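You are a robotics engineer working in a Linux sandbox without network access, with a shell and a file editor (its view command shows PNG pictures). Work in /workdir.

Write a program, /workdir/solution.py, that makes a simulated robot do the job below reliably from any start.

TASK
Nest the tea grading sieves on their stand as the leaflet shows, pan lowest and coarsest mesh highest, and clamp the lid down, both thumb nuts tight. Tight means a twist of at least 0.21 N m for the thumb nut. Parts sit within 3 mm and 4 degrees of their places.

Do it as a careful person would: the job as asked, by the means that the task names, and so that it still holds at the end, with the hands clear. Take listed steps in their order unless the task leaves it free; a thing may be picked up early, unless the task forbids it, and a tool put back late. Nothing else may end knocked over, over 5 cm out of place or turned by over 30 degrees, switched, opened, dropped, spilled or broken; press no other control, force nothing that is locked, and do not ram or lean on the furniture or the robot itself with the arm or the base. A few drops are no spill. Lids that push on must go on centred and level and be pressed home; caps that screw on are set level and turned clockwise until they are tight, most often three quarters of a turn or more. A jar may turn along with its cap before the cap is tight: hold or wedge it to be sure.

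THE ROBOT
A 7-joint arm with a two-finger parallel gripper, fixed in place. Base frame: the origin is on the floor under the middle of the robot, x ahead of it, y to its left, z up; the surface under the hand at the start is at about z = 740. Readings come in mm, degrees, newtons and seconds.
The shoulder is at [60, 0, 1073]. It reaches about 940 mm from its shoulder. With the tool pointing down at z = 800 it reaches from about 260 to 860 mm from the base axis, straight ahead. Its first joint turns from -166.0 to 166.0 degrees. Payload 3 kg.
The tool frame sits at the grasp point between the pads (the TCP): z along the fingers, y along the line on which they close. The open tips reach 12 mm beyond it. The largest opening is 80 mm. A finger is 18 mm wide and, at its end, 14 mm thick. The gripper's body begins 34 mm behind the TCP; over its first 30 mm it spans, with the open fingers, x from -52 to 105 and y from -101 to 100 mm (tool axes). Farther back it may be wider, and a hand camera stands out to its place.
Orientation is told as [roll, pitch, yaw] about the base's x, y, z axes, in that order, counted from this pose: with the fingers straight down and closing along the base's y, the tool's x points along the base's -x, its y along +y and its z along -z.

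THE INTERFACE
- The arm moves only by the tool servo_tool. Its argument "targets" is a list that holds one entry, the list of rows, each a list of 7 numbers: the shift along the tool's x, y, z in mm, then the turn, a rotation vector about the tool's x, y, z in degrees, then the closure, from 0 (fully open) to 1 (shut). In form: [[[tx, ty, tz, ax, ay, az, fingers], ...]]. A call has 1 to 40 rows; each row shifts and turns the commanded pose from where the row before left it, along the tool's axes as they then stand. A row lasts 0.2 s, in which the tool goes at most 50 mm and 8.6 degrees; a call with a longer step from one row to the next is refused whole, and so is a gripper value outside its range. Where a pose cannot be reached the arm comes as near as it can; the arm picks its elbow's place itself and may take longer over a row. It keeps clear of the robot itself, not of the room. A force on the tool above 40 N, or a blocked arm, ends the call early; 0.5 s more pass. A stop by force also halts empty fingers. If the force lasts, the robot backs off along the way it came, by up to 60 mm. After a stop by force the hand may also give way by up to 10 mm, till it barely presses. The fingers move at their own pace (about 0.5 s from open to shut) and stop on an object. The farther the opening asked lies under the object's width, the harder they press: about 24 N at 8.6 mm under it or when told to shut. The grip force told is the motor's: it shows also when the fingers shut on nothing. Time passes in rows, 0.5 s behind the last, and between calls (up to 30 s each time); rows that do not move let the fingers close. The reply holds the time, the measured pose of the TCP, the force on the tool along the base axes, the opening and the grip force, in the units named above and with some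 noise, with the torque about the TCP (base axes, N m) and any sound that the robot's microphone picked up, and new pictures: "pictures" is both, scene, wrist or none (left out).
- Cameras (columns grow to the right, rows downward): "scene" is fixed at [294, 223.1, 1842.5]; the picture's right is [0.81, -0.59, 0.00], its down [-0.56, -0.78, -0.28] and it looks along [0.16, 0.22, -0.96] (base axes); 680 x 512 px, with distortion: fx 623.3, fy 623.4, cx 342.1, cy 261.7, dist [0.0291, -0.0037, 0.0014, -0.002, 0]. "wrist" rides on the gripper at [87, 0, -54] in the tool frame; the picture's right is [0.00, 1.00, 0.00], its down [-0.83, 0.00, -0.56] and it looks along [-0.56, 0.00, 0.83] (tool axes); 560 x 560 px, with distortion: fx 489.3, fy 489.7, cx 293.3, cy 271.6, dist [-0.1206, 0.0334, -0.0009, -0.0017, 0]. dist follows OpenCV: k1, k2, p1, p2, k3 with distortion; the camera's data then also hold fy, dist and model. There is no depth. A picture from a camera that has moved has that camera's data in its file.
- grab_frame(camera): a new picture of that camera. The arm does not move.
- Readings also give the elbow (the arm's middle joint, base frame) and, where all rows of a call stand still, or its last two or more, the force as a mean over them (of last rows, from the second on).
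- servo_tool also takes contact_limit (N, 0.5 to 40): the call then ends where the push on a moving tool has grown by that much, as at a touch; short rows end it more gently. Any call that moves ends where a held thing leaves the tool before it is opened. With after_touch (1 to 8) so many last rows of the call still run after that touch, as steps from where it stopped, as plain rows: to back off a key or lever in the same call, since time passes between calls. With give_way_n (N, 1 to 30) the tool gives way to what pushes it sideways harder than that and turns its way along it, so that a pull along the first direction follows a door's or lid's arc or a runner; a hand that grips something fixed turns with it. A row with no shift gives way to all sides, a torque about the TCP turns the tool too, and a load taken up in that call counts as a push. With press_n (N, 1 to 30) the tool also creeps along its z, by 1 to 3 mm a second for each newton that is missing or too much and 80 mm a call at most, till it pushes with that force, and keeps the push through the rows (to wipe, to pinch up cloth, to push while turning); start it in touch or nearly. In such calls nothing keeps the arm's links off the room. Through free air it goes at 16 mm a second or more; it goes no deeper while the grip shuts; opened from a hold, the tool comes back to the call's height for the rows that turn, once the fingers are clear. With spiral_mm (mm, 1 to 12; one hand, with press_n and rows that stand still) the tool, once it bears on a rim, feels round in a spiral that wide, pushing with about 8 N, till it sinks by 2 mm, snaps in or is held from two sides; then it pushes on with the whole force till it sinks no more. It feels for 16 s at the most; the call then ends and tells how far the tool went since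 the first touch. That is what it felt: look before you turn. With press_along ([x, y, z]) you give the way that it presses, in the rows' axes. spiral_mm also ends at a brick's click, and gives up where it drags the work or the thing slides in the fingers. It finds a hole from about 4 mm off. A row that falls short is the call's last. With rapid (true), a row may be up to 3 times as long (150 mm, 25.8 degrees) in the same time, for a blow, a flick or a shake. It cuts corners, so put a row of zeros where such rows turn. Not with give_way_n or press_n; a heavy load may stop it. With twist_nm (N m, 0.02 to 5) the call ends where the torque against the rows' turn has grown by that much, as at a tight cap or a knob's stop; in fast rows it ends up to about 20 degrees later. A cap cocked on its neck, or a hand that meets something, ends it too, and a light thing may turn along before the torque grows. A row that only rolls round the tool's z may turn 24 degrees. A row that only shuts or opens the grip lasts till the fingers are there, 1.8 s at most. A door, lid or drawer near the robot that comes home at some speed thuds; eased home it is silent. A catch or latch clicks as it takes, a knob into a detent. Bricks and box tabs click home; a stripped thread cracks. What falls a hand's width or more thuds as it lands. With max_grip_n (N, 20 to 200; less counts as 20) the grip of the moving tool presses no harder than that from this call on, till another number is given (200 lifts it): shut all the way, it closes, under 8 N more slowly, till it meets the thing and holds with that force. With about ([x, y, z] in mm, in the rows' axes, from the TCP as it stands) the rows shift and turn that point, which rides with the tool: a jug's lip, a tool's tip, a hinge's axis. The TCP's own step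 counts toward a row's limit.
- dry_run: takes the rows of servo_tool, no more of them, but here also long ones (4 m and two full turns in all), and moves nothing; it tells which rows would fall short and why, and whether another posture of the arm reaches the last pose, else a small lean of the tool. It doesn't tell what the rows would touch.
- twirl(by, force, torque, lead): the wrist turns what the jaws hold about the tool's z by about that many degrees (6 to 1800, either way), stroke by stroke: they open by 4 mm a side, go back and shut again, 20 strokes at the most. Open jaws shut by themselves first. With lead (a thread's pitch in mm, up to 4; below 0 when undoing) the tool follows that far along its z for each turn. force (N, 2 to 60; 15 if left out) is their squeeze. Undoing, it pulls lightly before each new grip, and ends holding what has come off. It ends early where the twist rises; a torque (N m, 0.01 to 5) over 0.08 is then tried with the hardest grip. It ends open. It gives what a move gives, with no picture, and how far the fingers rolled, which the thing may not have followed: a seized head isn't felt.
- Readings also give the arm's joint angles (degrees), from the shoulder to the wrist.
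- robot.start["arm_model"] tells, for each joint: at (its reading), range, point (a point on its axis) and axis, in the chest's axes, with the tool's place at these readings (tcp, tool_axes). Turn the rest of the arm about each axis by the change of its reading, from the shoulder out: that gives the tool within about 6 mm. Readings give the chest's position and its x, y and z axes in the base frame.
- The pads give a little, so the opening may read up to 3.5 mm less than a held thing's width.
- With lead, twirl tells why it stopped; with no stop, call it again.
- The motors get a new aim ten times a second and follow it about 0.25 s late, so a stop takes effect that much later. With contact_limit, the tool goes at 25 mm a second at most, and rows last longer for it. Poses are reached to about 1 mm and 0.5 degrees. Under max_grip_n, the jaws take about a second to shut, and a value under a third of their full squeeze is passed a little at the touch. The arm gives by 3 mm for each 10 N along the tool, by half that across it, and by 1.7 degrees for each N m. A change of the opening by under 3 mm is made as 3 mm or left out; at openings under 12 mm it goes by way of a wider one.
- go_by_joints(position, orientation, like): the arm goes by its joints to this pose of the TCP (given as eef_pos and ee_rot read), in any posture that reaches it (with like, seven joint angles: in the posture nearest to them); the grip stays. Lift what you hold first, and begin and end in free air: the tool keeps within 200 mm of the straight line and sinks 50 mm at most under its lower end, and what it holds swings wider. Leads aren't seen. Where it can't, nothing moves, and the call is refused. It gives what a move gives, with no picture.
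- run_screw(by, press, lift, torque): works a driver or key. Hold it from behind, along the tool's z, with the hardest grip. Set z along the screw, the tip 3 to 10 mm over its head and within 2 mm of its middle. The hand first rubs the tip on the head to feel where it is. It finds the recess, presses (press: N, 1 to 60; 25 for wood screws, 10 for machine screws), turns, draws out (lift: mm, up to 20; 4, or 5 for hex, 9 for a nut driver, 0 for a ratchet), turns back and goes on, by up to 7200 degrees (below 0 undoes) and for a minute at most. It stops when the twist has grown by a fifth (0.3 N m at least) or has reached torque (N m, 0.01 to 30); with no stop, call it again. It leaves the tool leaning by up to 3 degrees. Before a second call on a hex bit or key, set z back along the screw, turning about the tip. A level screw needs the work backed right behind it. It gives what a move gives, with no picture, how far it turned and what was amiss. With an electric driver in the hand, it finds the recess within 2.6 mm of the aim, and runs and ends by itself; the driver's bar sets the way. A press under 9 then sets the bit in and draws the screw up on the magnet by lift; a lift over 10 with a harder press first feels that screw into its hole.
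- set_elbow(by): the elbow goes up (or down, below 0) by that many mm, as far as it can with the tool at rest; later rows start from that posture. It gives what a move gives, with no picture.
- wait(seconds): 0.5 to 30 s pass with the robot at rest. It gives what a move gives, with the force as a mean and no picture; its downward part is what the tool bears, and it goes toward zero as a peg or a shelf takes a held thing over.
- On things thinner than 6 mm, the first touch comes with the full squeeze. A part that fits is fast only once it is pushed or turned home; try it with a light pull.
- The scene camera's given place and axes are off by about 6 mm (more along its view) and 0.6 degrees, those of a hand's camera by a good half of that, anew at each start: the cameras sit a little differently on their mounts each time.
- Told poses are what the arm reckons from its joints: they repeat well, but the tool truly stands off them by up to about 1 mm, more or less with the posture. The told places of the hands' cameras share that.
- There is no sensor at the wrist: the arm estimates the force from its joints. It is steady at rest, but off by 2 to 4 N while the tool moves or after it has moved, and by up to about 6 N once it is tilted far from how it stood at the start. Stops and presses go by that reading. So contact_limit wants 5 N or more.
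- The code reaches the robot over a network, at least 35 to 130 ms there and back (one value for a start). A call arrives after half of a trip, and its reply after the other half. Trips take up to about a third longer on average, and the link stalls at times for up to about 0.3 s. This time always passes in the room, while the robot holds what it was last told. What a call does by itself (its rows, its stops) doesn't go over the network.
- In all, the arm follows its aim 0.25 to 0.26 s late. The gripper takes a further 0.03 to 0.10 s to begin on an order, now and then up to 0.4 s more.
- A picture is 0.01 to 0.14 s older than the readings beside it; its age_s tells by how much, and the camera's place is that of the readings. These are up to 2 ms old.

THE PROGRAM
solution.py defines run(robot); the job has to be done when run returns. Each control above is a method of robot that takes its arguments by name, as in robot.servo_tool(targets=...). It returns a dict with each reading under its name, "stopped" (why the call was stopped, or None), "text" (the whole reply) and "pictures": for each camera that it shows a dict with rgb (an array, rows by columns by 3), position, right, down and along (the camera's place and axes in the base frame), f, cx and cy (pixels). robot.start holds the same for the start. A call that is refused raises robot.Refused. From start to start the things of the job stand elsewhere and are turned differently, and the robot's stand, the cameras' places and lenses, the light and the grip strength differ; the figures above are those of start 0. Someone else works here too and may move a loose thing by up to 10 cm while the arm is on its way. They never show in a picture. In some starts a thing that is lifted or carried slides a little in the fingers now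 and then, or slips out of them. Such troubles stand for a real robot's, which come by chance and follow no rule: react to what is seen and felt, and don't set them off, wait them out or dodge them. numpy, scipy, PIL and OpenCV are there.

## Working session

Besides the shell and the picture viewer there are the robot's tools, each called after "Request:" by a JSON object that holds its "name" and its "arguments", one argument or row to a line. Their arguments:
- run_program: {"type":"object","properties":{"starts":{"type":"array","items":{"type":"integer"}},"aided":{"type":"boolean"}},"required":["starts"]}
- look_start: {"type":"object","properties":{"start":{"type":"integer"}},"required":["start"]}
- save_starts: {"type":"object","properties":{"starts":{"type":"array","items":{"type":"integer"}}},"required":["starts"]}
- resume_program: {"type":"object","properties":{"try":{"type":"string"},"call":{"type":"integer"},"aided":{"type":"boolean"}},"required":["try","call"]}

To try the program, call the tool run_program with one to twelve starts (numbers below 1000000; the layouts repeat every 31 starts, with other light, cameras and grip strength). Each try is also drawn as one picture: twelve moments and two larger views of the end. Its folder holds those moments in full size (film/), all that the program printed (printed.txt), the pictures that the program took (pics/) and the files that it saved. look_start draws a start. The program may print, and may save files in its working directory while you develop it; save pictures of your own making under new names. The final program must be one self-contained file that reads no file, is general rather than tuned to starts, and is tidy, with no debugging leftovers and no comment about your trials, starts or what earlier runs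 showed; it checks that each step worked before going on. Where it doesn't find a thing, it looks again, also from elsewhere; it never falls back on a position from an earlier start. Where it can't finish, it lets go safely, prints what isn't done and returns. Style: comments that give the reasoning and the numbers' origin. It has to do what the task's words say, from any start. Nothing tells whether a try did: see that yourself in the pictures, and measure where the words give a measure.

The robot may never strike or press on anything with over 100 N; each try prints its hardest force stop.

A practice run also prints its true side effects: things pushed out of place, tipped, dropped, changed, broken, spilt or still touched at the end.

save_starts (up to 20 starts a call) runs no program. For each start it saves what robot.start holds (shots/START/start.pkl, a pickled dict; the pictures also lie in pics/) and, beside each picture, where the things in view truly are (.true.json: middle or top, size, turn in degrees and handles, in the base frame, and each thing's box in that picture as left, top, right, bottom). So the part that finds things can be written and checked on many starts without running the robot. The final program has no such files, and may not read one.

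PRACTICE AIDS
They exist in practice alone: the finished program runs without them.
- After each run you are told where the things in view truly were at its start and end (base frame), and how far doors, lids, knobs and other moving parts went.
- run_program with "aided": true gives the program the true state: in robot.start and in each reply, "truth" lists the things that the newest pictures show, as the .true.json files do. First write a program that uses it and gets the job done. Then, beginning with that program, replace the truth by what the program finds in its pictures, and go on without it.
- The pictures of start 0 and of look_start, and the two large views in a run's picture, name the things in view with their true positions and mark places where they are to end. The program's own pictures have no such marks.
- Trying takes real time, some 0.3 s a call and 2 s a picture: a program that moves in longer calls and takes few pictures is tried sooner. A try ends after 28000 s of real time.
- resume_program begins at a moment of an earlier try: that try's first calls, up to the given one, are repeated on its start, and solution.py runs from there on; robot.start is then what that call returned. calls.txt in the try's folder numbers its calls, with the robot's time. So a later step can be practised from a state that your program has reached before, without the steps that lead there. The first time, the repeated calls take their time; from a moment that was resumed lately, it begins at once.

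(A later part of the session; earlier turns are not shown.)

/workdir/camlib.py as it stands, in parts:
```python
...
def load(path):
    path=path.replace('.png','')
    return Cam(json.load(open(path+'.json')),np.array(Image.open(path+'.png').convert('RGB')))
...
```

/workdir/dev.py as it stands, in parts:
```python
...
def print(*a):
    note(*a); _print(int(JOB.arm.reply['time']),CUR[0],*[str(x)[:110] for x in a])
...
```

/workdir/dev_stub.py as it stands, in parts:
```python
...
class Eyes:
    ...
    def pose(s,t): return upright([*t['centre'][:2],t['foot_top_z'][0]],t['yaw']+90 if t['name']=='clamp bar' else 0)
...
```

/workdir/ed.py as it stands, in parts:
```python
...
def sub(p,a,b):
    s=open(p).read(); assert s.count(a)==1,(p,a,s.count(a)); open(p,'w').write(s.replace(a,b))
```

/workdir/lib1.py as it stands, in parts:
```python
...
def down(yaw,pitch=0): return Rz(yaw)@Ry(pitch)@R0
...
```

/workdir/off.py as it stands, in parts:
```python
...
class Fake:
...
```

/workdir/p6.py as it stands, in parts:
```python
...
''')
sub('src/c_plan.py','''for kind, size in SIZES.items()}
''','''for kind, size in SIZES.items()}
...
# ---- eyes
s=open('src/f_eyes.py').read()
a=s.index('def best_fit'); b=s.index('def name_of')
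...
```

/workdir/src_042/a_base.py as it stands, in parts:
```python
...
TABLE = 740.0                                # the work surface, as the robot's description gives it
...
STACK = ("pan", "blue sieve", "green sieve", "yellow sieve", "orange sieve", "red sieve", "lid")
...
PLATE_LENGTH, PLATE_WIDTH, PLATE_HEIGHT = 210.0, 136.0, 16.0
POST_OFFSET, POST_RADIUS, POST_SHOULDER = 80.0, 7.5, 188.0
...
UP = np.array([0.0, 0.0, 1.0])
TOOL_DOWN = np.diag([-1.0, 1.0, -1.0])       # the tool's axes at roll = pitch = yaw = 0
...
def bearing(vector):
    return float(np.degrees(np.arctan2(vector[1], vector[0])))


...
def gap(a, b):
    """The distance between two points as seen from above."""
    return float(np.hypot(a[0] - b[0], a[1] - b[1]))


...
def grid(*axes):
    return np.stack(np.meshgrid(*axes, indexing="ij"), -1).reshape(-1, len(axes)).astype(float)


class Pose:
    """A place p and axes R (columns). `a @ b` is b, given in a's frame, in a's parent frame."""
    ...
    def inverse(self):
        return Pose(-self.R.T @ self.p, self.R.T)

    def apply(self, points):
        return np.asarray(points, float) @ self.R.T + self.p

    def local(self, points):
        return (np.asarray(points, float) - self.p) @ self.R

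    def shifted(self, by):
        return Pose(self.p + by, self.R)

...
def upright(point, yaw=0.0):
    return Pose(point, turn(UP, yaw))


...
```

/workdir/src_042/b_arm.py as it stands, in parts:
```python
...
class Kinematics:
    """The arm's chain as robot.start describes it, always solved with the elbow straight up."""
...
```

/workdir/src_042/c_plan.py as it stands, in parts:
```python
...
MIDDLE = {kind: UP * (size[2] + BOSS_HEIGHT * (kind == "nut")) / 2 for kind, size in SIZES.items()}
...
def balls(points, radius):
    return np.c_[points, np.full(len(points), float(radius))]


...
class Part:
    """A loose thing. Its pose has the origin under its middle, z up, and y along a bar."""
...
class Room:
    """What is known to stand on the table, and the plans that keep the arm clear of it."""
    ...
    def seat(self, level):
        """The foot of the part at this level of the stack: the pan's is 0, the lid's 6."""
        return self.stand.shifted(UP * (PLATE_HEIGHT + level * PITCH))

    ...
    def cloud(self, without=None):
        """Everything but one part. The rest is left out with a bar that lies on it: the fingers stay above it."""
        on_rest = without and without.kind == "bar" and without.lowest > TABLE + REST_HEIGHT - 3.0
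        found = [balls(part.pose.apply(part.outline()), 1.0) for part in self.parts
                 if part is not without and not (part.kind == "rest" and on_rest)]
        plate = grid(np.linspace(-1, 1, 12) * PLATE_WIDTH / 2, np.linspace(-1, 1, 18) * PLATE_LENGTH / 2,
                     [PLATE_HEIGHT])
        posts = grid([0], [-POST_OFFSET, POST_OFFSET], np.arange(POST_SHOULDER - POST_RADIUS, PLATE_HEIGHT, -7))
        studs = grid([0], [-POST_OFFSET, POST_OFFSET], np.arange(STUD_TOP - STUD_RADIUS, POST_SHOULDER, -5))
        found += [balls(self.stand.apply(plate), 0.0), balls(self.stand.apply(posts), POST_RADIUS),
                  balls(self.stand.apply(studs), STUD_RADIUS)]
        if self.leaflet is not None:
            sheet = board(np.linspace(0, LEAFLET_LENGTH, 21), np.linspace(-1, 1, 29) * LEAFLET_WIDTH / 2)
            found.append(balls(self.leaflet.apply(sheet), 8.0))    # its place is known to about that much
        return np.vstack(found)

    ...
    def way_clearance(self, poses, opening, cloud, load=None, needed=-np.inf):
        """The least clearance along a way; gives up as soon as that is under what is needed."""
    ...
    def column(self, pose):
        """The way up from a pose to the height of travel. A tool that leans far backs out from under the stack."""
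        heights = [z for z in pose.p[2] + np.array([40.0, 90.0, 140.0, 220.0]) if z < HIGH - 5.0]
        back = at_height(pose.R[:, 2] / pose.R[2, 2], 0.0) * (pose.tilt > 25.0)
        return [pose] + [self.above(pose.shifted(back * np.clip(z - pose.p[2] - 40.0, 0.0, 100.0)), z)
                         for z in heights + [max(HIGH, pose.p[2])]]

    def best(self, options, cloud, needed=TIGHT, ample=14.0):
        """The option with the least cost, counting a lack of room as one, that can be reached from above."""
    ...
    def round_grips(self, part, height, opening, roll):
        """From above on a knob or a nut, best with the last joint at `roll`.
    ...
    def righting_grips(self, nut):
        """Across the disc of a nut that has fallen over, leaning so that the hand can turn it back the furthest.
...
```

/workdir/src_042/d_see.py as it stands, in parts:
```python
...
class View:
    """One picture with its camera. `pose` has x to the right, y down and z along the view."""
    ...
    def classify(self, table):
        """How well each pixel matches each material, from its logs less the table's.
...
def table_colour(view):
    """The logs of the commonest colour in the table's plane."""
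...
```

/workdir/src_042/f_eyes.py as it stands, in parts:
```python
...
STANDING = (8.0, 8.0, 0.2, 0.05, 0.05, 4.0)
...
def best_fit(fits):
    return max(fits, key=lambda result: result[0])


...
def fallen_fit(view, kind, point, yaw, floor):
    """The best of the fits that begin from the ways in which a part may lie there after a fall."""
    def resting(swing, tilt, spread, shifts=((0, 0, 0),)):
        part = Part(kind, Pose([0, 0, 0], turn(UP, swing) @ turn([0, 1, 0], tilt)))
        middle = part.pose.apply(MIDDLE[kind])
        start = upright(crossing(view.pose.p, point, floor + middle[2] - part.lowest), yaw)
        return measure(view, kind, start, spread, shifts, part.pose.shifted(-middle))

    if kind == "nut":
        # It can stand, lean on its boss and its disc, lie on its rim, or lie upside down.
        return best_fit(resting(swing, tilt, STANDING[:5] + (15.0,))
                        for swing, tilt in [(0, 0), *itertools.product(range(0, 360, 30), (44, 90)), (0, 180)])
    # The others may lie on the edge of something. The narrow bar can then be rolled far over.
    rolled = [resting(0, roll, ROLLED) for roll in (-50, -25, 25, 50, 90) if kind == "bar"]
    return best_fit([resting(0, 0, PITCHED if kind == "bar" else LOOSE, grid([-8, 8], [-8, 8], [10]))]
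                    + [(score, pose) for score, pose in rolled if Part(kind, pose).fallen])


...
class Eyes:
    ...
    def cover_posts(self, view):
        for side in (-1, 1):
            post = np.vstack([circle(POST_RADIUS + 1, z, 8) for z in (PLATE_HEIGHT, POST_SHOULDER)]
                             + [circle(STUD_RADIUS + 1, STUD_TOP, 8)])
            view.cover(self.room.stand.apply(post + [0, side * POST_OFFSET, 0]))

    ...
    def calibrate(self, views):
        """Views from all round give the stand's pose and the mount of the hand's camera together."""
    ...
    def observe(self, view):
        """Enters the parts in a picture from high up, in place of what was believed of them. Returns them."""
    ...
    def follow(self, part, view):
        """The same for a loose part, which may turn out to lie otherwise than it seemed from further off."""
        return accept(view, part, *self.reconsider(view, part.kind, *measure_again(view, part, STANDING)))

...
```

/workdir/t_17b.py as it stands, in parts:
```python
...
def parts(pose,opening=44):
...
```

```bash
cd /workdir && ls runs/042_start234 runs/042_start234/pics | tail -40; tail -60 runs/042_start234/calls.txt | cut -c1-200; cat dev.py
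```

```text
472_wrist.json
472_wrist.png
474_wrist.json
474_wrist.png
479_wrist.json
479_wrist.png
482_wrist.json
482_wrist.png
489_wrist.json
489_wrist.png
491_wrist.json
491_wrist.png
496_wrist.json
496_wrist.png
498_wrist.json
498_wrist.png
508_wrist.json
508_wrist.png
510_wrist.json
510_wrist.png
515_wrist.json
515_wrist.png
517_wrist.json
517_wrist.png
527_wrist.json
527_wrist.png
529_wrist.json
529_wrist.png
534_wrist.json
534_wrist.png
536_wrist.json
536_wrist.png
543_wrist.json
543_wrist.png
545_wrist.json
545_wrist.png
551_wrist.json
551_wrist.png
553_wrist.json
553_wrist.png
447 901.5 s grab_frame
448 903.8 s servo_tool
449 904.7 s servo_tool
450 905.6 s servo_tool
451 906.4 s servo_tool
452 907.3 s servo_tool
453 909.3 s servo_tool
454 913.6 s servo_tool
455 916.1 s go_by_joints
456 916.2 s grab_frame
457 919.5 s go_by_joints
458 919.6 s grab_frame
459 923.4 s go_by_joints
460 924.4 s servo_tool
461 933.1 s servo_tool
462 934.7 s servo_tool
463 934.9 s grab_frame
464 942.9 s servo_tool
465 943.0 s grab_frame
466 945.4 s servo_tool
467 946.2 s servo_tool
468 947.1 s servo_tool
469 948.0 s servo_tool
470 948.9 s servo_tool
471 950.9 s servo_tool
472 955.2 s servo_tool
473 957.7 s go_by_joints
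474 957.9 s grab_frame
475 961.0 s go_by_joints
476 961.2 s grab_frame
477 965.3 s go_by_joints
478 966.4 s servo_tool
479 975.1 s servo_tool
480 976.7 s servo_tool
481 976.9 s grab_frame
482 985.7 s servo_tool
483 985.9 s grab_frame
484 988.2 s servo_tool
485 989.1 s servo_tool
486 989.9 s servo_tool
487 992.1 s servo_tool
488 996.4 s servo_tool
489 998.9 s go_by_joints
490 999.0 s grab_frame
491 1002.3 s go_by_joints
492 1002.5 s grab_frame
493 1006.0 s go_by_joints
494 1007.0 s servo_tool
495 1015.7 s servo_tool
496 1017.2 s servo_tool
497 1017.3 s grab_frame
498 1024.0 s servo_tool
499 1024.2 s grab_frame
500 1026.6 s servo_tool
501 1027.5 s servo_tool
502 1028.3 s servo_tool
503 1029.2 s servo_tool
504 1030.2 s servo_tool
505 1032.3 s servo_tool
506 1036.3 s servo_tool
import json,traceback
np.set_printoptions(precision=1,suppress=True,linewidth=200)
KIND={'brass pan':'pan','sieve lid':'lid','thumb nut':'nut','clamp bar':'bar'}
TW=[None]; LOG=[]; JOB=None; CUR=['']; TRUTH=[[]]; DETAIL=[]
_print=print
def note(*a):
    DETAIL.append(f"{JOB.arm.reply['time']:7.1f} "+' '.join(str(x) for x in a)); open('detail.txt','w').write('\n'.join(DETAIL)+'\n')
def print(*a):
    note(*a); _print(int(JOB.arm.reply['time']),CUR[0],*[str(x)[:110] for x in a])
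class Tap:
    def __init__(s,robot): s.r=robot; s.start=robot.start; s.Refused=robot.Refused
    def __getattr__(s,n): return getattr(s.r,n)
    def twirl(s,**k):
        TW[0]=s.r.twirl(**k); return TW[0]
    def grab_frame(s,camera):
        g=s.r.grab_frame(camera=camera); arm=JOB.arm; r=arm.reply; TRUTH[0]=g.get('truth',[])
        fr=[f.name for f in traceback.extract_stack()][:-1]; tag='/'.join(fr[fr.index('persist')+1:]) if 'persist' in fr else ''
        LOG.append(dict(tag=tag,camera=camera,time=r['time'],p=arm.pose.p.tolist(),R=arm.pose.R.tolist(),truth=TRUTH[0],q=r['joint angles'],width=r['width'],part=CUR[0],campos=list(g['pictures'][camera]['position']),
            mount=JOB.eyes.mount.tolist(),table=None if JOB.eyes.table is None else JOB.eyes.table.tolist(),stand=JOB.room.stand and [*JOB.room.stand.p.tolist(),JOB.room.stand.yaw],
            parts=[(p.name,p.placed,p.pose.p.tolist(),p.pose.R.tolist()) for p in JOB.room.parts],held=JOB.load and (JOB.grip.held.p.tolist(),JOB.grip.held.R.tolist())))
        json.dump(LOG,open('log.json','w')); note('  pic',len(LOG)-1,tag)
        return g
def err(name,kind,pose):
    mid=pose.apply([0,0,SIZES[kind][2]/2]); l=[t for t in TRUTH[0] if KIND.get(t['name'],t['name'])==name]
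    if not l: return ''
    t=min(l,key=lambda t:np.linalg.norm(mid-t['centre'])); return f"ERR {mid-t['centre']} truetilt {t['tilt']}"
def hook(cls,name,after,before=None):
    f=getattr(cls,name)
    def g(self,*a,**k):
        if before: before(self,*a,**k)
        r=f(self,*a,**k); after(self,r,*a,**k); return r
    setattr(cls,name,g)
LAST=[0]
_measure=measure
def measure(*a,**k):
    r=_measure(*a,**k); LAST[0]=r[0]; return r
for _n in('locate','follow','seek'): hook(Eyes,_n,lambda s,r,part,*a,_n=_n:note('  '+_n,part.name,r,f'{LAST[0]:.2f}',part.pose.p,f'tilt {part.pose.tilt:.1f}','in stand',s.room.stand.local(part.pose.p),err(part.name,part.kind,part.pose)))
hook(Eyes,'in_hand',lambda s,r,part,held:note('  in_hand',part.name,f'{LAST[0]:.2f}','change',(held.inverse()@r).p,f'{held.angle_to(r):.1f}deg w',s.arm.width,err(part.name,part.kind,s.arm.pose@r)))
hook(Eyes,'observe',lambda s,r,v:note('  observe',[f'{p.name} {p.pose.p} {p.pose.tilt:.0f} {err(p.name,p.kind,p.pose)}' for p in r]))
hook(Eyes,'take_stock',lambda s,r,v:note('  stock',[f'{p.name} {p.pose.p[:2].round()}' for p in s.room.parts if not p.placed]))
hook(Eyes,'calibrate',lambda s,r,v:note('  stand',s.room.stand.p,round(s.room.stand.yaw,1),'mount',s.mount,'shift',s.scene_shift,'leaflet',s.room.leaflet and s.room.stand.local(s.room.leaflet.p)))
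hook(Eyes,'follow_stand',lambda s,r,v:note('  stand',r,f'{LAST[0]:.2f}',s.room.stand.p,round(s.room.stand.yaw,1)))
hook(Job,'find',lambda s,r,n:note('found',n,r.pose.p),lambda s,n:CUR.__setitem__(0,n))
hook(Job,'pick',lambda s,r,p,**k:note('picked',p.name,f'room {s.grip.room:.0f} lean {s.grip.pose.tilt:.0f} roll {s.arm.kin.roll(s.grip.pose):.0f}'))
hook(Job,'release',lambda s,r:note('released at',s.arm.pose.p))
hook(Arm,'feel',lambda s,r,by,*a:note('  feel',by[2].round(1),r,'z',s.pose.p[2]))
hook(Arm,'twirl',lambda s,r,a,o:note('  twirl',round(a),r,s.pose.p,f'tilt {s.pose.tilt:.1f}',[TW[0].get(k) for k in('fingers rolled','strokes','joint angles','stopped')],'squeeze',s.squeeze))
def _sent(s,st,poses,**o):
    if st and 'as much as was asked' not in st or 'press_n' in o: note('  STOP',s.reply['text'].replace('\n',' | '))
    if 'press_n' in o: _print(int(s.reply['time']),CUR[0],'spiral')
hook(Arm,'send',_sent)
_init=Job.__init__
def init(s,robot):
    global JOB
    JOB=s; _init(s,Tap(robot))
Job.__init__=init
```

View /workdir/runs/042_start234/film.png

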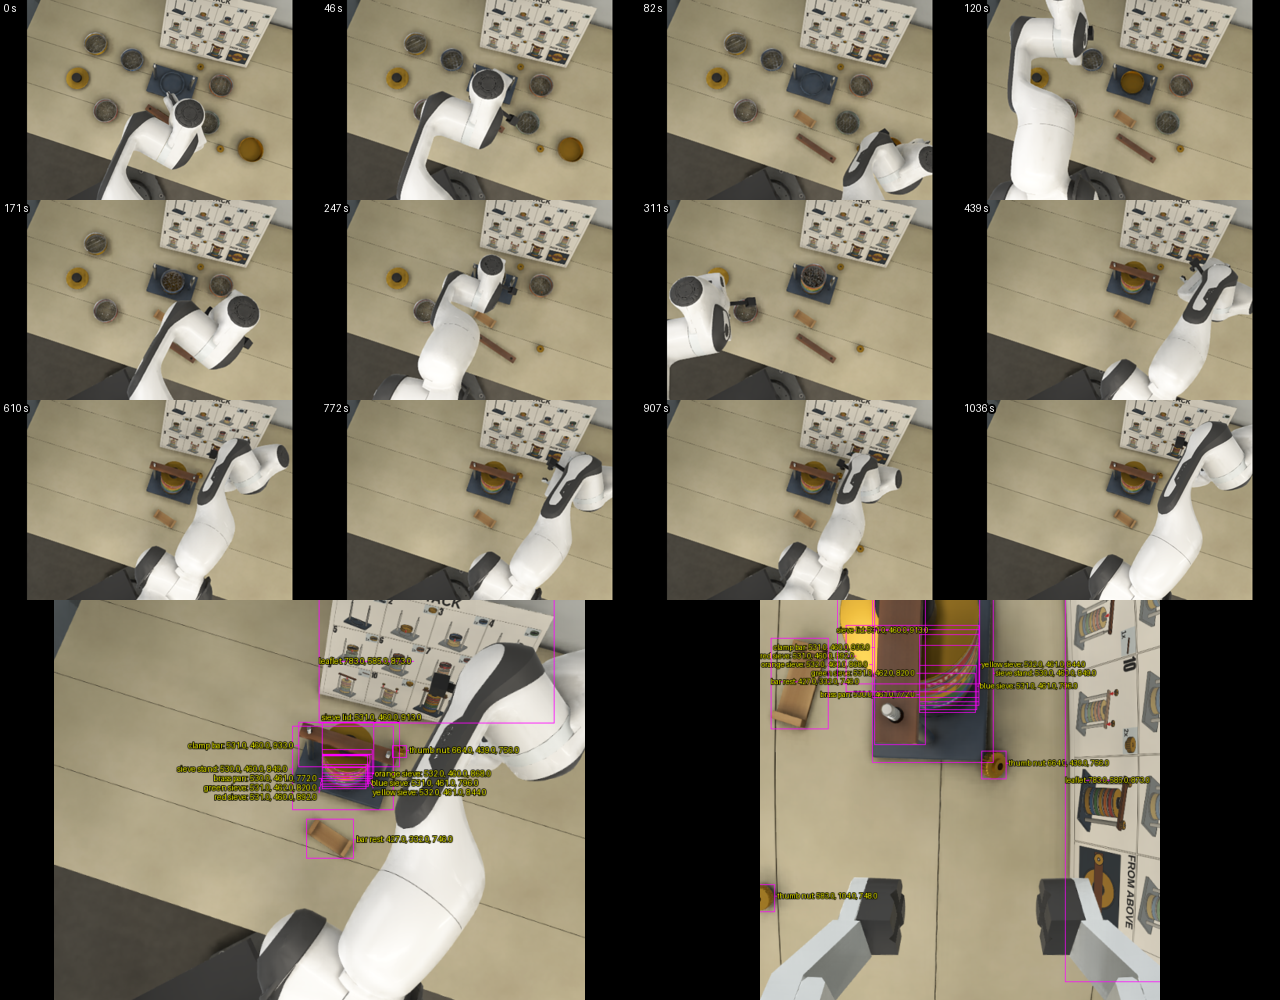

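```bash
cd /workdir && ls runs/042_start234/pics | grep png | tr '\n' ' '; echo; awk '$2>420 && $2<580' runs/042_start234/calls.txt | tr '\n' ';' | cut -c1-3000; cat runs/042_start234/pics/551_wrist.json; cat off.py; cat data.py
```

```text
000_scene.png 000_wrist.png 003_scene.png 005_wrist.png 008_wrist.png 010_wrist.png 013_wrist.png 015_wrist.png 018_wrist.png 021_wrist.png 026_wrist.png 029_wrist.png 036_wrist.png 045_wrist.png 050_wrist.png 052_wrist.png 063_wrist.png 066_wrist.png 075_wrist.png 079_wrist.png 084_wrist.png 086_wrist.png 097_wrist.png 099_wrist.png 109_wrist.png 112_wrist.png 117_wrist.png 119_wrist.png 123_wrist.png 125_wrist.png 127_wrist.png 132_wrist.png 134_wrist.png 141_wrist.png 143_wrist.png 151_wrist.png 155_wrist.png 159_wrist.png 162_wrist.png 169_wrist.png 172_wrist.png 180_wrist.png 184_wrist.png 188_wrist.png 190_wrist.png 197_wrist.png 199_wrist.png 208_wrist.png 211_wrist.png 216_wrist.png 218_wrist.png 224_wrist.png 227_wrist.png 234_wrist.png 237_wrist.png 242_wrist.png 244_wrist.png 250_wrist.png 253_wrist.png 258_wrist.png 261_wrist.png 266_wrist.png 268_wrist.png 274_wrist.png 276_wrist.png 284_wrist.png 286_wrist.png 292_wrist.png 294_wrist.png 306_wrist.png 308_wrist.png 314_wrist.png 316_wrist.png 325_wrist.png 327_wrist.png 333_wrist.png 335_wrist.png 345_wrist.png 347_wrist.png 352_wrist.png 355_wrist.png 364_wrist.png 366_wrist.png 372_wrist.png 374_wrist.png 380_wrist.png 382_wrist.png 388_wrist.png 390_wrist.png 399_wrist.png 401_wrist.png 407_wrist.png 409_wrist.png 417_wrist.png 419_wrist.png 425_wrist.png 427_wrist.png 436_wrist.png 438_wrist.png 444_wrist.png 446_wrist.png 455_wrist.png 457_wrist.png 463_wrist.png 465_wrist.png 472_wrist.png 474_wrist.png 479_wrist.png 482_wrist.png 489_wrist.png 491_wrist.png 496_wrist.png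 498_wrist.png 508_wrist.png 510_wrist.png 515_wrist.png 517_wrist.png 527_wrist.png 529_wrist.png 534_wrist.png 536_wrist.png 543_wrist.png 545_wrist.png 551_wrist.png 553_wrist.png 
247 425.1 s go_by_joints;248 425.2 s grab_frame;249 429.2 s go_by_joints;250 430.2 s servo_tool;251 438.9 s servo_tool;252 440.4 s servo_tool;253 440.5 s grab_frame;254 449.3 s servo_tool;255 449.4 s grab_frame;256 450.8 s servo_tool;257 451.7 s servo_tool;258 452.5 s servo_tool;259 454.8 s servo_tool;260 456.0 s servo_tool;261 460.2 s servo_tool;262 461.3 s servo_tool;263 462.6 s servo_tool;264 466.4 s servo_tool;265 469.0 s go_by_joints;266 469.2 s grab_frame;267 472.4 s go_by_joints;268 472.6 s grab_frame;269 475.8 s go_by_joints;270 476.9 s servo_tool;271 485.6 s servo_tool;272 487.0 s servo_tool;273 487.2 s grab_frame;274 493.9 s servo_tool;275 494.1 s grab_frame;276 496.4 s servo_tool;277 497.3 s servo_tool;278 498.1 s servo_tool;279 499.2 s servo_tool;280 500.1 s servo_tool;281 502.2 s servo_tool;282 506.1 s servo_tool;283 508.7 s go_by_joints;284 508.8 s grab_frame;285 512.0 s go_by_joints;286 512.2 s grab_frame;287 515.9 s go_by_joints;288 517.0 s servo_tool;289 525.6 s servo_tool;290 527.3 s servo_tool;291 527.5 s grab_frame;292 536.4 s servo_tool;293 536.5 s grab_frame;294 538.8 s servo_tool;295 539.7 s servo_tool;296 540.5 s servo_tool;297 541.4 s servo_tool;298 542.3 s servo_tool;299 544.3 s servo_tool;300 548.6 s servo_tool;301 551.1 s go_by_joints;302 551.3 s grab_frame;303 554.5 s go_by_joints;304 554.8 s grab_frame;305 558.3 s go_by_joints;306 559.4 s servo_tool;307 568.0 s servo_tool;308 569.6 s servo_tool;309 569.8 s grab_frame;310 578.6 s servo_tool;311 578.8 s grab_frame;
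{"position": [668.5, 434.0, 988.7], "right": [0.7214, 0.6924, 0.0039], "down": [0.6902, -0.7195, 0.0762], "along": [0.0555, -0.0523, -0.997], "f": 489.3, "cx": 293.3, "cy": 271.6, "fy": 489.7, "dist": [-0.1206, 0.0334, -0.0009, -0.0017, 0], "model": "radial", "age_s": 0.05}import os,sys,time,pickle,json,glob
from data import *
exec(''.join(open(f).read() for f in sorted(glob.glob(os.environ.get('SRC','src')+'/[a-f]_*.py'))))
np.set_printoptions(precision=2,suppress=True,linewidth=200)
KIND={'brass pan':'pan','sieve lid':'lid','thumb nut':'nut','clamp bar':'bar'}
RUNS=sorted(d[:-9] for d in glob.glob('runs/*/log.json'))
def tool(e): return Pose(e['p'],e['R'])
def view(e,table=None,mount=None):
    v=View(picture(e)); v.hide_fingers(tool(e),e['width'])
    if mount is not None: v.pose=v.told.nudged(mount)
    if table is not None: v.classify(table)
    return v
def tpose(t):
    foot=[*t['centre'][:2],t['foot_top_z'][0]]
    if t['name']=='sieve stand': return upright(foot,bearing(foot)+wrap(t['yaw']+90-bearing(foot),180))
    return upright(foot,t['yaw']+90 if t['name']=='clamp bar' else 0)
def draw(v,pose,model,k=1,reach=3):
    im=cv2.resize(v.rgb.astype(np.uint8),None,fx=k,fy=k,interpolation=cv2.INTER_CUBIC)
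    P,px,n,f,num=find_edges(v,pose,model(pose.local(v.pose.p)),reach)
    for u,x in zip(px,f): cv2.circle(im,tuple(int(round((c+.5)*k-.5)) for c in u),1,(0,255,0) if abs(x)<1.5 else (255,0,0),-1)
    return im[...,::-1]

class Fake:
    pass
def eyes_for(d):
    st=pickle.load(open('shots/0/start.pkl','rb')); arm=Fake(); arm.kin=Kinematics(st); room=Room(arm.kin); robot=Fake(); E=Eyes(robot,arm,room)
    def at(e):
        arm.pose=tool(e); arm.width=e['width']; arm.reply={'joint angles':e['q']}; robot.grab_frame=lambda camera:{'pictures':{camera:picture(e)}}
    return E,at
def tname(t): return KIND.get(t['name'],t['name'])
def restore(d,e):
    """Eyes and room as they were at a logged picture."""
    E,at=eyes_for(d); at(e); E.mount=np.array(e['mount']); E.table=None if e['table'] is None else np.array(e['table'])
    if e['stand']: E.room.stand=upright(e['stand'][:3],e['stand'][3])
    for n,placed,p,R in e['parts']:
        q=Part(n.split()[-1],Pose(p,R)); q.name=n; q.placed=placed; E.room.parts.append(q)
    return E
import json,glob,numpy as np
from PIL import Image
def load_run(d):
    LOG=json.load(open(d+'/log.json')); files=sorted(glob.glob(d+'/pics/*.json')); out=[]; i=0
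    metas=[(f,json.load(open(f))) for f in files if not f.split('/')[-1].startswith('000')]
    for e in LOG:
        while not (metas[i][0].endswith(e['camera']+'.json') and np.allclose(metas[i][1]['position'],e['campos'],atol=0.06)): i+=1
        e['tag']=e['tag'].replace('/look_down','').removesuffix('/look'); e['file']=metas[i][0][:-5]+'.png'; e['meta']=metas[i][1]; out.append(e); i+=1
    return out
def picture(e):
    p=dict(e['meta']); p['rgb']=np.array(Image.open(e['file']).convert('RGB')); return p
```

```bash
cd /workdir && python -c "
import cv2,numpy as np
n=[266,268,274,276,284,286,292,294,306,308,314,316,325,327,333,335]
ims=[cv2.resize(cv2.imread(f'runs/042_start234/pics/{i:03d}_wrist.png'),(400,400),interpolation=cv2.INTER_AREA) for i in n]
for im,i in zip(ims,n): cv2.putText(im,str(i),(5,20),0,.7,(0,0,255),2)
cv2.imwrite('v/a.png',np.vstack([np.hstack(ims[i:i+4]) for i in range(0,16,4)]))
"
```

```text
(no output)
```

View /workdir/v/a.png

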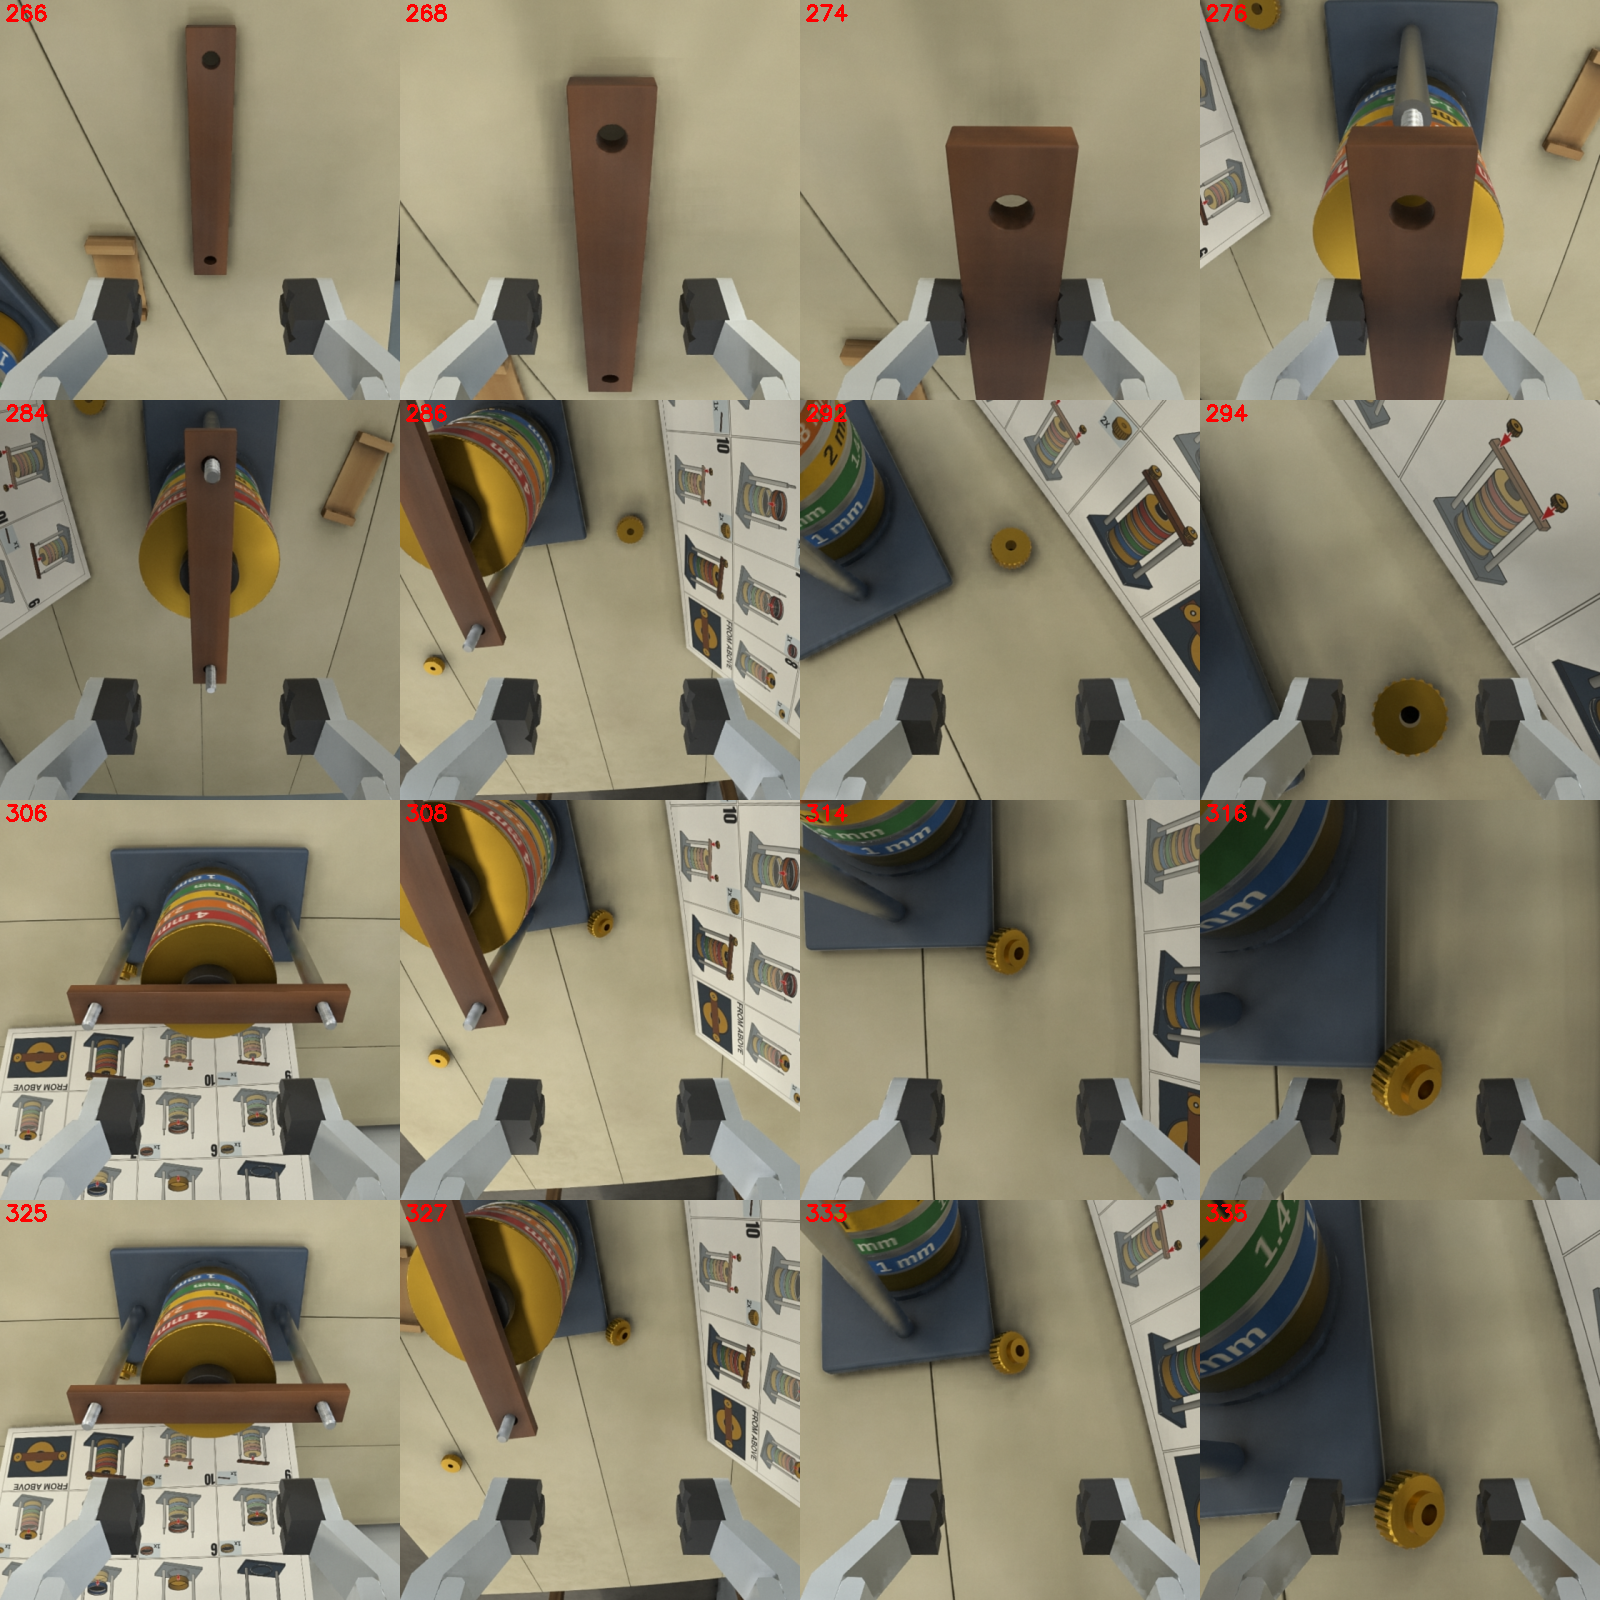

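```bash
cd /workdir && cat r222.py; sed -n 225,250p runs/042_start234/calls.txt | tr '\n' ';'; cat build.py ed.py; cat t_rec.py
```

```text
def run(robot):
    st=pickle.load(open(f'/workdir/shots/{222%31}/start.pkl','rb'))
    class R:
        start=dict(robot.start,arm_model=st['arm_model'],pictures=st['pictures']); Refused=robot.Refused
        def __getattr__(s,n): return getattr(robot,n)
    job=Job(R()); E=job.eyes; room=job.room; job.arm.closure=1-job.arm.width/80
    E.mount=np.array([-0.33,0.24,0.4,0.14,-0.14,-0.12]); E.table=np.array([0.12,-0.26,4.86]); E.calibrated=True
    room.stand=upright([718.52,-15.62,740],-13.345); room.leaflet=upright([894.71,16.59,740],-2.34)
    def add(n,pose,placed=True):
        q=Part(n.split()[-1],pose); q.name=n; q.placed=placed; room.parts.append(q); return q
    for l,n in enumerate(STACK): add(n,room.seat(l))
    add('rest',upright([579,-17,740],-8),False); add('nut',upright([469,-33,740]),False); add('nut',upright([648,-344,740]),False)
    add('bar',upright([600,-100,740],0),False)
    next(job.search())
    left=job.plan(); go(job,left[9:])
225 383.0 s grab_frame;226 389.1 s go_by_joints;227 390.4 s servo_tool;228 393.1 s servo_tool;229 393.2 s grab_frame;230 395.2 s servo_tool;231 395.4 s grab_frame;232 396.4 s servo_tool;233 397.2 s servo_tool;234 399.5 s servo_tool;235 401.2 s servo_tool;236 402.7 s servo_tool;237 402.9 s grab_frame;238 409.2 s servo_tool;239 409.4 s grab_frame;240 410.3 s servo_tool;241 411.2 s servo_tool;242 412.1 s servo_tool;243 416.4 s servo_tool;244 417.6 s servo_tool;245 419.5 s servo_tool;246 419.7 s grab_frame;247 425.1 s go_by_joints;248 425.2 s grab_frame;249 429.2 s go_by_joints;250 430.2 s servo_tool;import sys,glob
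src=''.join(open(f).read() for f in sorted(glob.glob('src/*.py')))
for f in sys.argv[1:]: src+='\n\n'+open(f).read()
compile(src,'solution.py','exec'); open('solution.py','w').write(src); print(len(src.splitlines()),'lines')
import os; os.chdir('/workdir')
def sub(p,a,b):
    s=open(p).read(); assert s.count(a)==1,(p,a,s.count(a)); open(p,'w').write(s.replace(a,b))
# regression: what observe and locate make of the logged pictures
from off import *
from multiprocessing import Pool
def work(d):
    out=[]
    try: L=load_run(d)
    except Exception as x: return []
    for i,e in enumerate(L):
        if e['camera']!='wrist' or not e.get('truth') or 'parts' not in e or e.get('table') is None or not e.get('stand'): continue
        if not any(k in e['tag'] for k in('confirm','approach')): continue
        E=restore(d,e); v=E.look(); t0=time.time()
        if 'confirm' in e['tag']: S=E.observe(v); how='obs'
        else:
            E.cover_posts(v); c=[p for p in E.room.parts if p.name==e['part'] and not p.placed]; S=[]; how='loc'
            if c:
                p=min(c,key=lambda p:gap(p.pose.p,e['p']))
                if p.shown(v)>0.35 and getattr(E,"follow",E.locate)(p,v): S=[p]
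        for p in S:
            mid=p.pose.apply([0,0,SIZES[p.kind][2]/2]); l=[t for t in e['truth'] if tname(t)==p.name]
            t=min(l,key=lambda t:np.linalg.norm(mid-t['centre'])) if l else None
            out.append((d[5:],i,how,p.name,np.linalg.norm(mid-t['centre']) if t else -1,np.degrees(np.arccos(min(1,p.pose.R[2,2])))-(t['tilt'] if t else 0),mid[2]-t['centre'][2] if t else 0))
    return out
if __name__=='__main__':
    R=[d for d in RUNS if int(d[5:8])>=int(sys.argv[1])]
    with Pool(2) as P: res=sum(P.map(work,R,1),[])
    for how in('obs','loc'): print(how,sum(r[2]==how for r in res),'parts; mean err %.2f'%np.mean([r[4] for r in res if r[2]==how]))
    for r in res:
        if r[4]>7 or r[4]<0 or abs(r[5])>5: print(*r[:4],'err %.1f tilt err %.0f dz %.1f'%r[4:])
```

```bash
cd /workdir && cat > t_234.py <<'E'
from off import *
d='runs/042_start234'
def pic(i,cam='wrist'):
    p=json.load(open(f'{d}/pics/{i:03d}_{cam}.json')); p['rgb']=np.array(Image.open(f'{d}/pics/{i:03d}_{cam}.png').convert('RGB')); return p
st=pickle.load(open('shots/17/start.pkl','rb'))
T0=Pose(st['eef_pos'],Rotation.from_euler('xyz',st['ee_rot'],degrees=True).as_matrix()@TOOL_DOWN); rel=T0.inverse()@View(st['pictures']['wrist']).told
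arm=Fake(); arm.kin=Kinematics(st); room=Room(arm.kin); robot=Fake(); E=Eyes(robot,arm,room)
def look(i,w=44):
    p=pic(i); arm.pose=View(p).told@rel.inverse(); arm.width=w; robot.grab_frame=lambda camera:{'pictures':{'wrist':p}}; return E.look()
room.stand=upright([530,460,740],45)
E.scene=v=View(pic(3,'scene')); v.classify(table_colour(v))
E.calibrate([look(i,80) for i in (5,8,10,13,15,18)])
print(E.mount,E.table,room.stand.p,room.stand.yaw,room.leaflet.p,room.leaflet.yaw)
def add(n,pose,placed=True):
    q=Part(n.split()[-1],pose); q.name=n; q.placed=placed; room.parts.append(q); return q
for l,n in enumerate(STACK): add(n,room.seat(l))
add('bar',room.stand.shifted(UP*POST_SHOULDER)); add('rest',upright([427,332,740],30),False)
if __name__=='__main__':
  for a,b,c in ((308,314,316),(327,333,335),(347,352,355),(366,372,374),(545,551,553)):
    seen=E.observe(look(a)); nut=min((p for p in seen if p.kind=='nut'),key=lambda p:gap(p.pose.p,room.stand.p))
    def show(): print('  nut mid',room.stand.local(nut.pose.apply(MIDDLE['nut'])),'axis',room.stand.R.T@nut.pose.R[:,2],'lowest',round(nut.lowest,1))
    show()
    g=room.best(room.righting_grips(nut) if nut.fallen else room.round_grips(nut,16,44,-45),room.cloud(nut),needed=-4.0)
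    print('  grip',room.stand.local(g.pose.p),'y',room.stand.R.T@g.pose.R[:,1],'z',room.stand.R.T@g.pose.R[:,2],'room %.1f cost %.1f'%(g.room,g.cost),g.makeshift)
    for k in (b,c):
        v=look(k); E.cover_posts(v); print(k,E.follow(nut,v)); show()
E
python t_234.py
```

```text
[ 0.28  2.7  -8.92 -0.44 -0.24  0.02] [ 0.05 -0.21  5.06] [530.24 460.78 740.  ] 45.03076529900639 [726.78 521.7  740.  ] 50.03076529900639
  nut mid [  78.3  -107.93   14.93] axis [ 0.65 -0.25  0.72] lowest 740.0
  grip [  78.3  -107.93   19.93] y [ 1.   -0.01  0.  ] z [ 0.01  0.5  -0.87] room -0.9 cost 604.8 True
314 True
  nut mid [  77.4  -108.62   14.92] axis [ 0.66 -0.23  0.72] lowest 740.0
316 True
  nut mid [  77.52 -108.38   14.9 ] axis [ 0.66 -0.21  0.72] lowest 740.0
  nut mid [  78.32 -108.09   14.93] axis [ 0.66 -0.21  0.72] lowest 740.0
  grip [  78.32 -108.09   19.93] y [ 0.99 -0.13  0.  ] z [ 0.09  0.7  -0.71] room -0.9 cost 604.3 True
333 True
  nut mid [  77.33 -109.07   14.92] axis [ 0.67 -0.2   0.72] lowest 740.0
335 True
  nut mid [  77.29 -108.6    14.92] axis [ 0.66 -0.2   0.72] lowest 740.0
  nut mid [  78.29 -107.99   14.93] axis [ 0.64 -0.28  0.72] lowest 740.0
  grip [  78.29 -107.99   19.93] y [ 1.   -0.06  0.  ] z [ 0.04  0.71 -0.71] room -0.9 cost 608.8 True
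352 True
  nut mid [  77.46 -108.76   14.92] axis [ 0.64 -0.26  0.72] lowest 740.0
355 True
  nut mid [  77.48 -108.84   14.91] axis [ 0.65 -0.24  0.72] lowest 740.0
  nut mid [  78.09 -108.08   14.93] axis [ 0.65 -0.25  0.72] lowest 740.0
  grip [  78.09 -108.08   19.93] y [ 1.   -0.02  0.  ] z [ 0.01  0.5  -0.87] room -1.1 cost 604.5 True
372 True
  nut mid [  77.69 -108.68   14.92] axis [ 0.65 -0.24  0.72] lowest 740.0
374 True
  nut mid [  77.42 -108.62   14.9 ] axis [ 0.66 -0.21  0.72] lowest 740.0
  nut mid [  78.42 -108.     14.93] axis [ 0.65 -0.25  0.72] lowest 740.0
  grip [  78.42 -108.     19.93] y [ 1.   -0.02  0.  ] z [ 0.01  0.5  -0.87] room -0.8 cost 604.7 True
551 True
  nut mid [  77.59 -108.72   14.92] axis [ 0.65 -0.24  0.72] lowest 740.0
553 True
  nut mid [  77.43 -108.54   14.91] axis [ 0.66 -0.21  0.72] lowest 740.0
```

```bash
cd /workdir && python - <<'E'
from ed import sub
sub('src/c_plan.py','''        plate = grid(np.linspace(-1, 1, 12) * PLATE_WIDTH / 2, np.linspace(-1, 1, 18) * PLATE_LENGTH / 2,
                     [PLATE_HEIGHT])
''','''        plate = grid(np.linspace(-1, 1, 14) * (PLATE_WIDTH / 2 - 6), np.linspace(-1, 1, 21) * (PLATE_LENGTH / 2 - 6),
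                     [PLATE_HEIGHT - 6])
''')
sub('src/c_plan.py','balls(self.stand.apply(plate), 0.0)','balls(self.stand.apply(plate), 6.0)')
sub('src/f_eyes.py','''        # It can stand, lean on its boss and its disc, lie on its rim, or lie upside down.
        return best_fit(resting(swing, tilt, STANDING[:5] + (15.0,))
                        for swing, tilt in [(0, 0), *itertools.product(range(0, 360, 30), (44, 90)), (0, 180)])
''','''        # It can stand, lean on its boss and its disc, lie on its rim, lean boss up on something, or lie upside down.
        return best_fit(resting(swing, tilt, STANDING[:5] + (15.0,))
                        for swing, tilt in [(0, 0), *itertools.product(range(0, 360, 30), (44, 90, 130)), (0, 180)])
''')
E
python t_234.py
```

```text
[ 0.28  2.7  -8.92 -0.44 -0.24  0.02] [ 0.05 -0.21  5.06] [530.24 460.78 740.  ] 45.03076529900639 [726.78 521.7  740.  ] 50.03076529900639
  nut mid [  77.85 -107.31   15.66] axis [-0.74  0.21 -0.64] lowest 740.0
  grip [  77.85 -107.31   20.66] y [-0.97 -0.24  0.  ] z [-0.1   0.41 -0.91] room -2.4 cost 610.8 True
314 True
  nut mid [  76.97 -108.44   15.67] axis [-0.74  0.21 -0.64] lowest 740.0
316 True
  nut mid [  77.   -108.     15.65] axis [-0.74  0.21 -0.64] lowest 740.0
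  nut mid [  77.68 -107.43   15.66] axis [-0.73  0.23 -0.64] lowest 740.0
  grip [  77.68 -107.43   20.66] y [-0.98 -0.22  0.  ] z [-0.09  0.41 -0.91] room -2.6 cost 610.3 True
333 True
  nut mid [  76.95 -109.23   15.66] axis [-0.73  0.23 -0.64] lowest 740.0
335 True
  nut mid [  76.98 -108.22   15.66] axis [-0.73  0.23 -0.64] lowest 740.0
  nut mid [  77.49 -107.38   15.66] axis [-0.73  0.23 -0.64] lowest 740.0
  grip [  77.49 -107.38   20.66] y [-0.98 -0.22  0.  ] z [-0.09  0.41 -0.91] room -2.7 cost 610.3 True
352 True
  nut mid [  76.84 -108.96   15.66] axis [-0.73  0.23 -0.64] lowest 740.0
355 True
  nut mid [  77.12 -108.37   15.67] axis [-0.73  0.22 -0.64] lowest 740.0
  nut mid [  77.27 -107.28   15.66] axis [-0.73  0.23 -0.64] lowest 740.0
  grip [  77.27 -107.28   20.66] y [-0.98 -0.22  0.  ] z [-0.09  0.41 -0.91] room -2.8 cost 610.1 True
372 True
  nut mid [  77.35 -108.5    15.67] axis [-0.73  0.23 -0.64] lowest 740.0
374 True
  nut mid [  77.07 -108.15   15.65] axis [-0.74  0.21 -0.64] lowest 740.0
  nut mid [  77.67 -107.31   15.66] axis [-0.74  0.19 -0.64] lowest 740.0
  grip [  77.67 -107.31   20.66] y [-0.96 -0.26  0.  ] z [-0.11  0.41 -0.91] room -2.1 cost 611.4 True
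551 True
  nut mid [  77.11 -108.6    15.67] axis [-0.74  0.2  -0.64] lowest 740.0
553 True
  nut mid [  76.98 -108.12   15.67] axis [-0.74  0.2  -0.64] lowest 740.0
```

```bash
cd /workdir && cat > t_234b.py <<'E'
from t_234 import *
seen=E.observe(look(308)); nut=min((p for p in seen if p.kind=='nut'),key=lambda p:gap(p.pose.p,room.stand.p))
cl=room.cloud(nut); S=room.stand
for g in room.righting_grips(nut):
    r=room.way_clearance([g.pose],g.opening,cl)
    if r>-6:
        r2=room.way_clearance(room.column(g.pose),g.opening,cl)
        print('y az %4.0f'%bearing(S.R.T@g.pose.R[:,1]),'z',S.R.T@g.pose.R[:,2],'h %.0f'%(g.pose.p[2]-TABLE),'room %.1f %.1f cost %.0f'%(r,r2,g.cost),g.makeshift,arm.kin.inverse(g.pose) is not None)
E
python t_234b.py
```

```text
[ 0.28  2.7  -8.92 -0.44 -0.24  0.02] [ 0.05 -0.21  5.06] [530.24 460.78 740.  ] 45.03076529900639 [726.78 521.7  740.  ] 50.03076529900639
y az    4 z [-0.03  0.5  -0.87] h 21 room -3.8 -3.8 cost 607 True True
y az -166 z [-0.1   0.41 -0.91] h 21 room -2.4 -2.4 cost 611 True True
```

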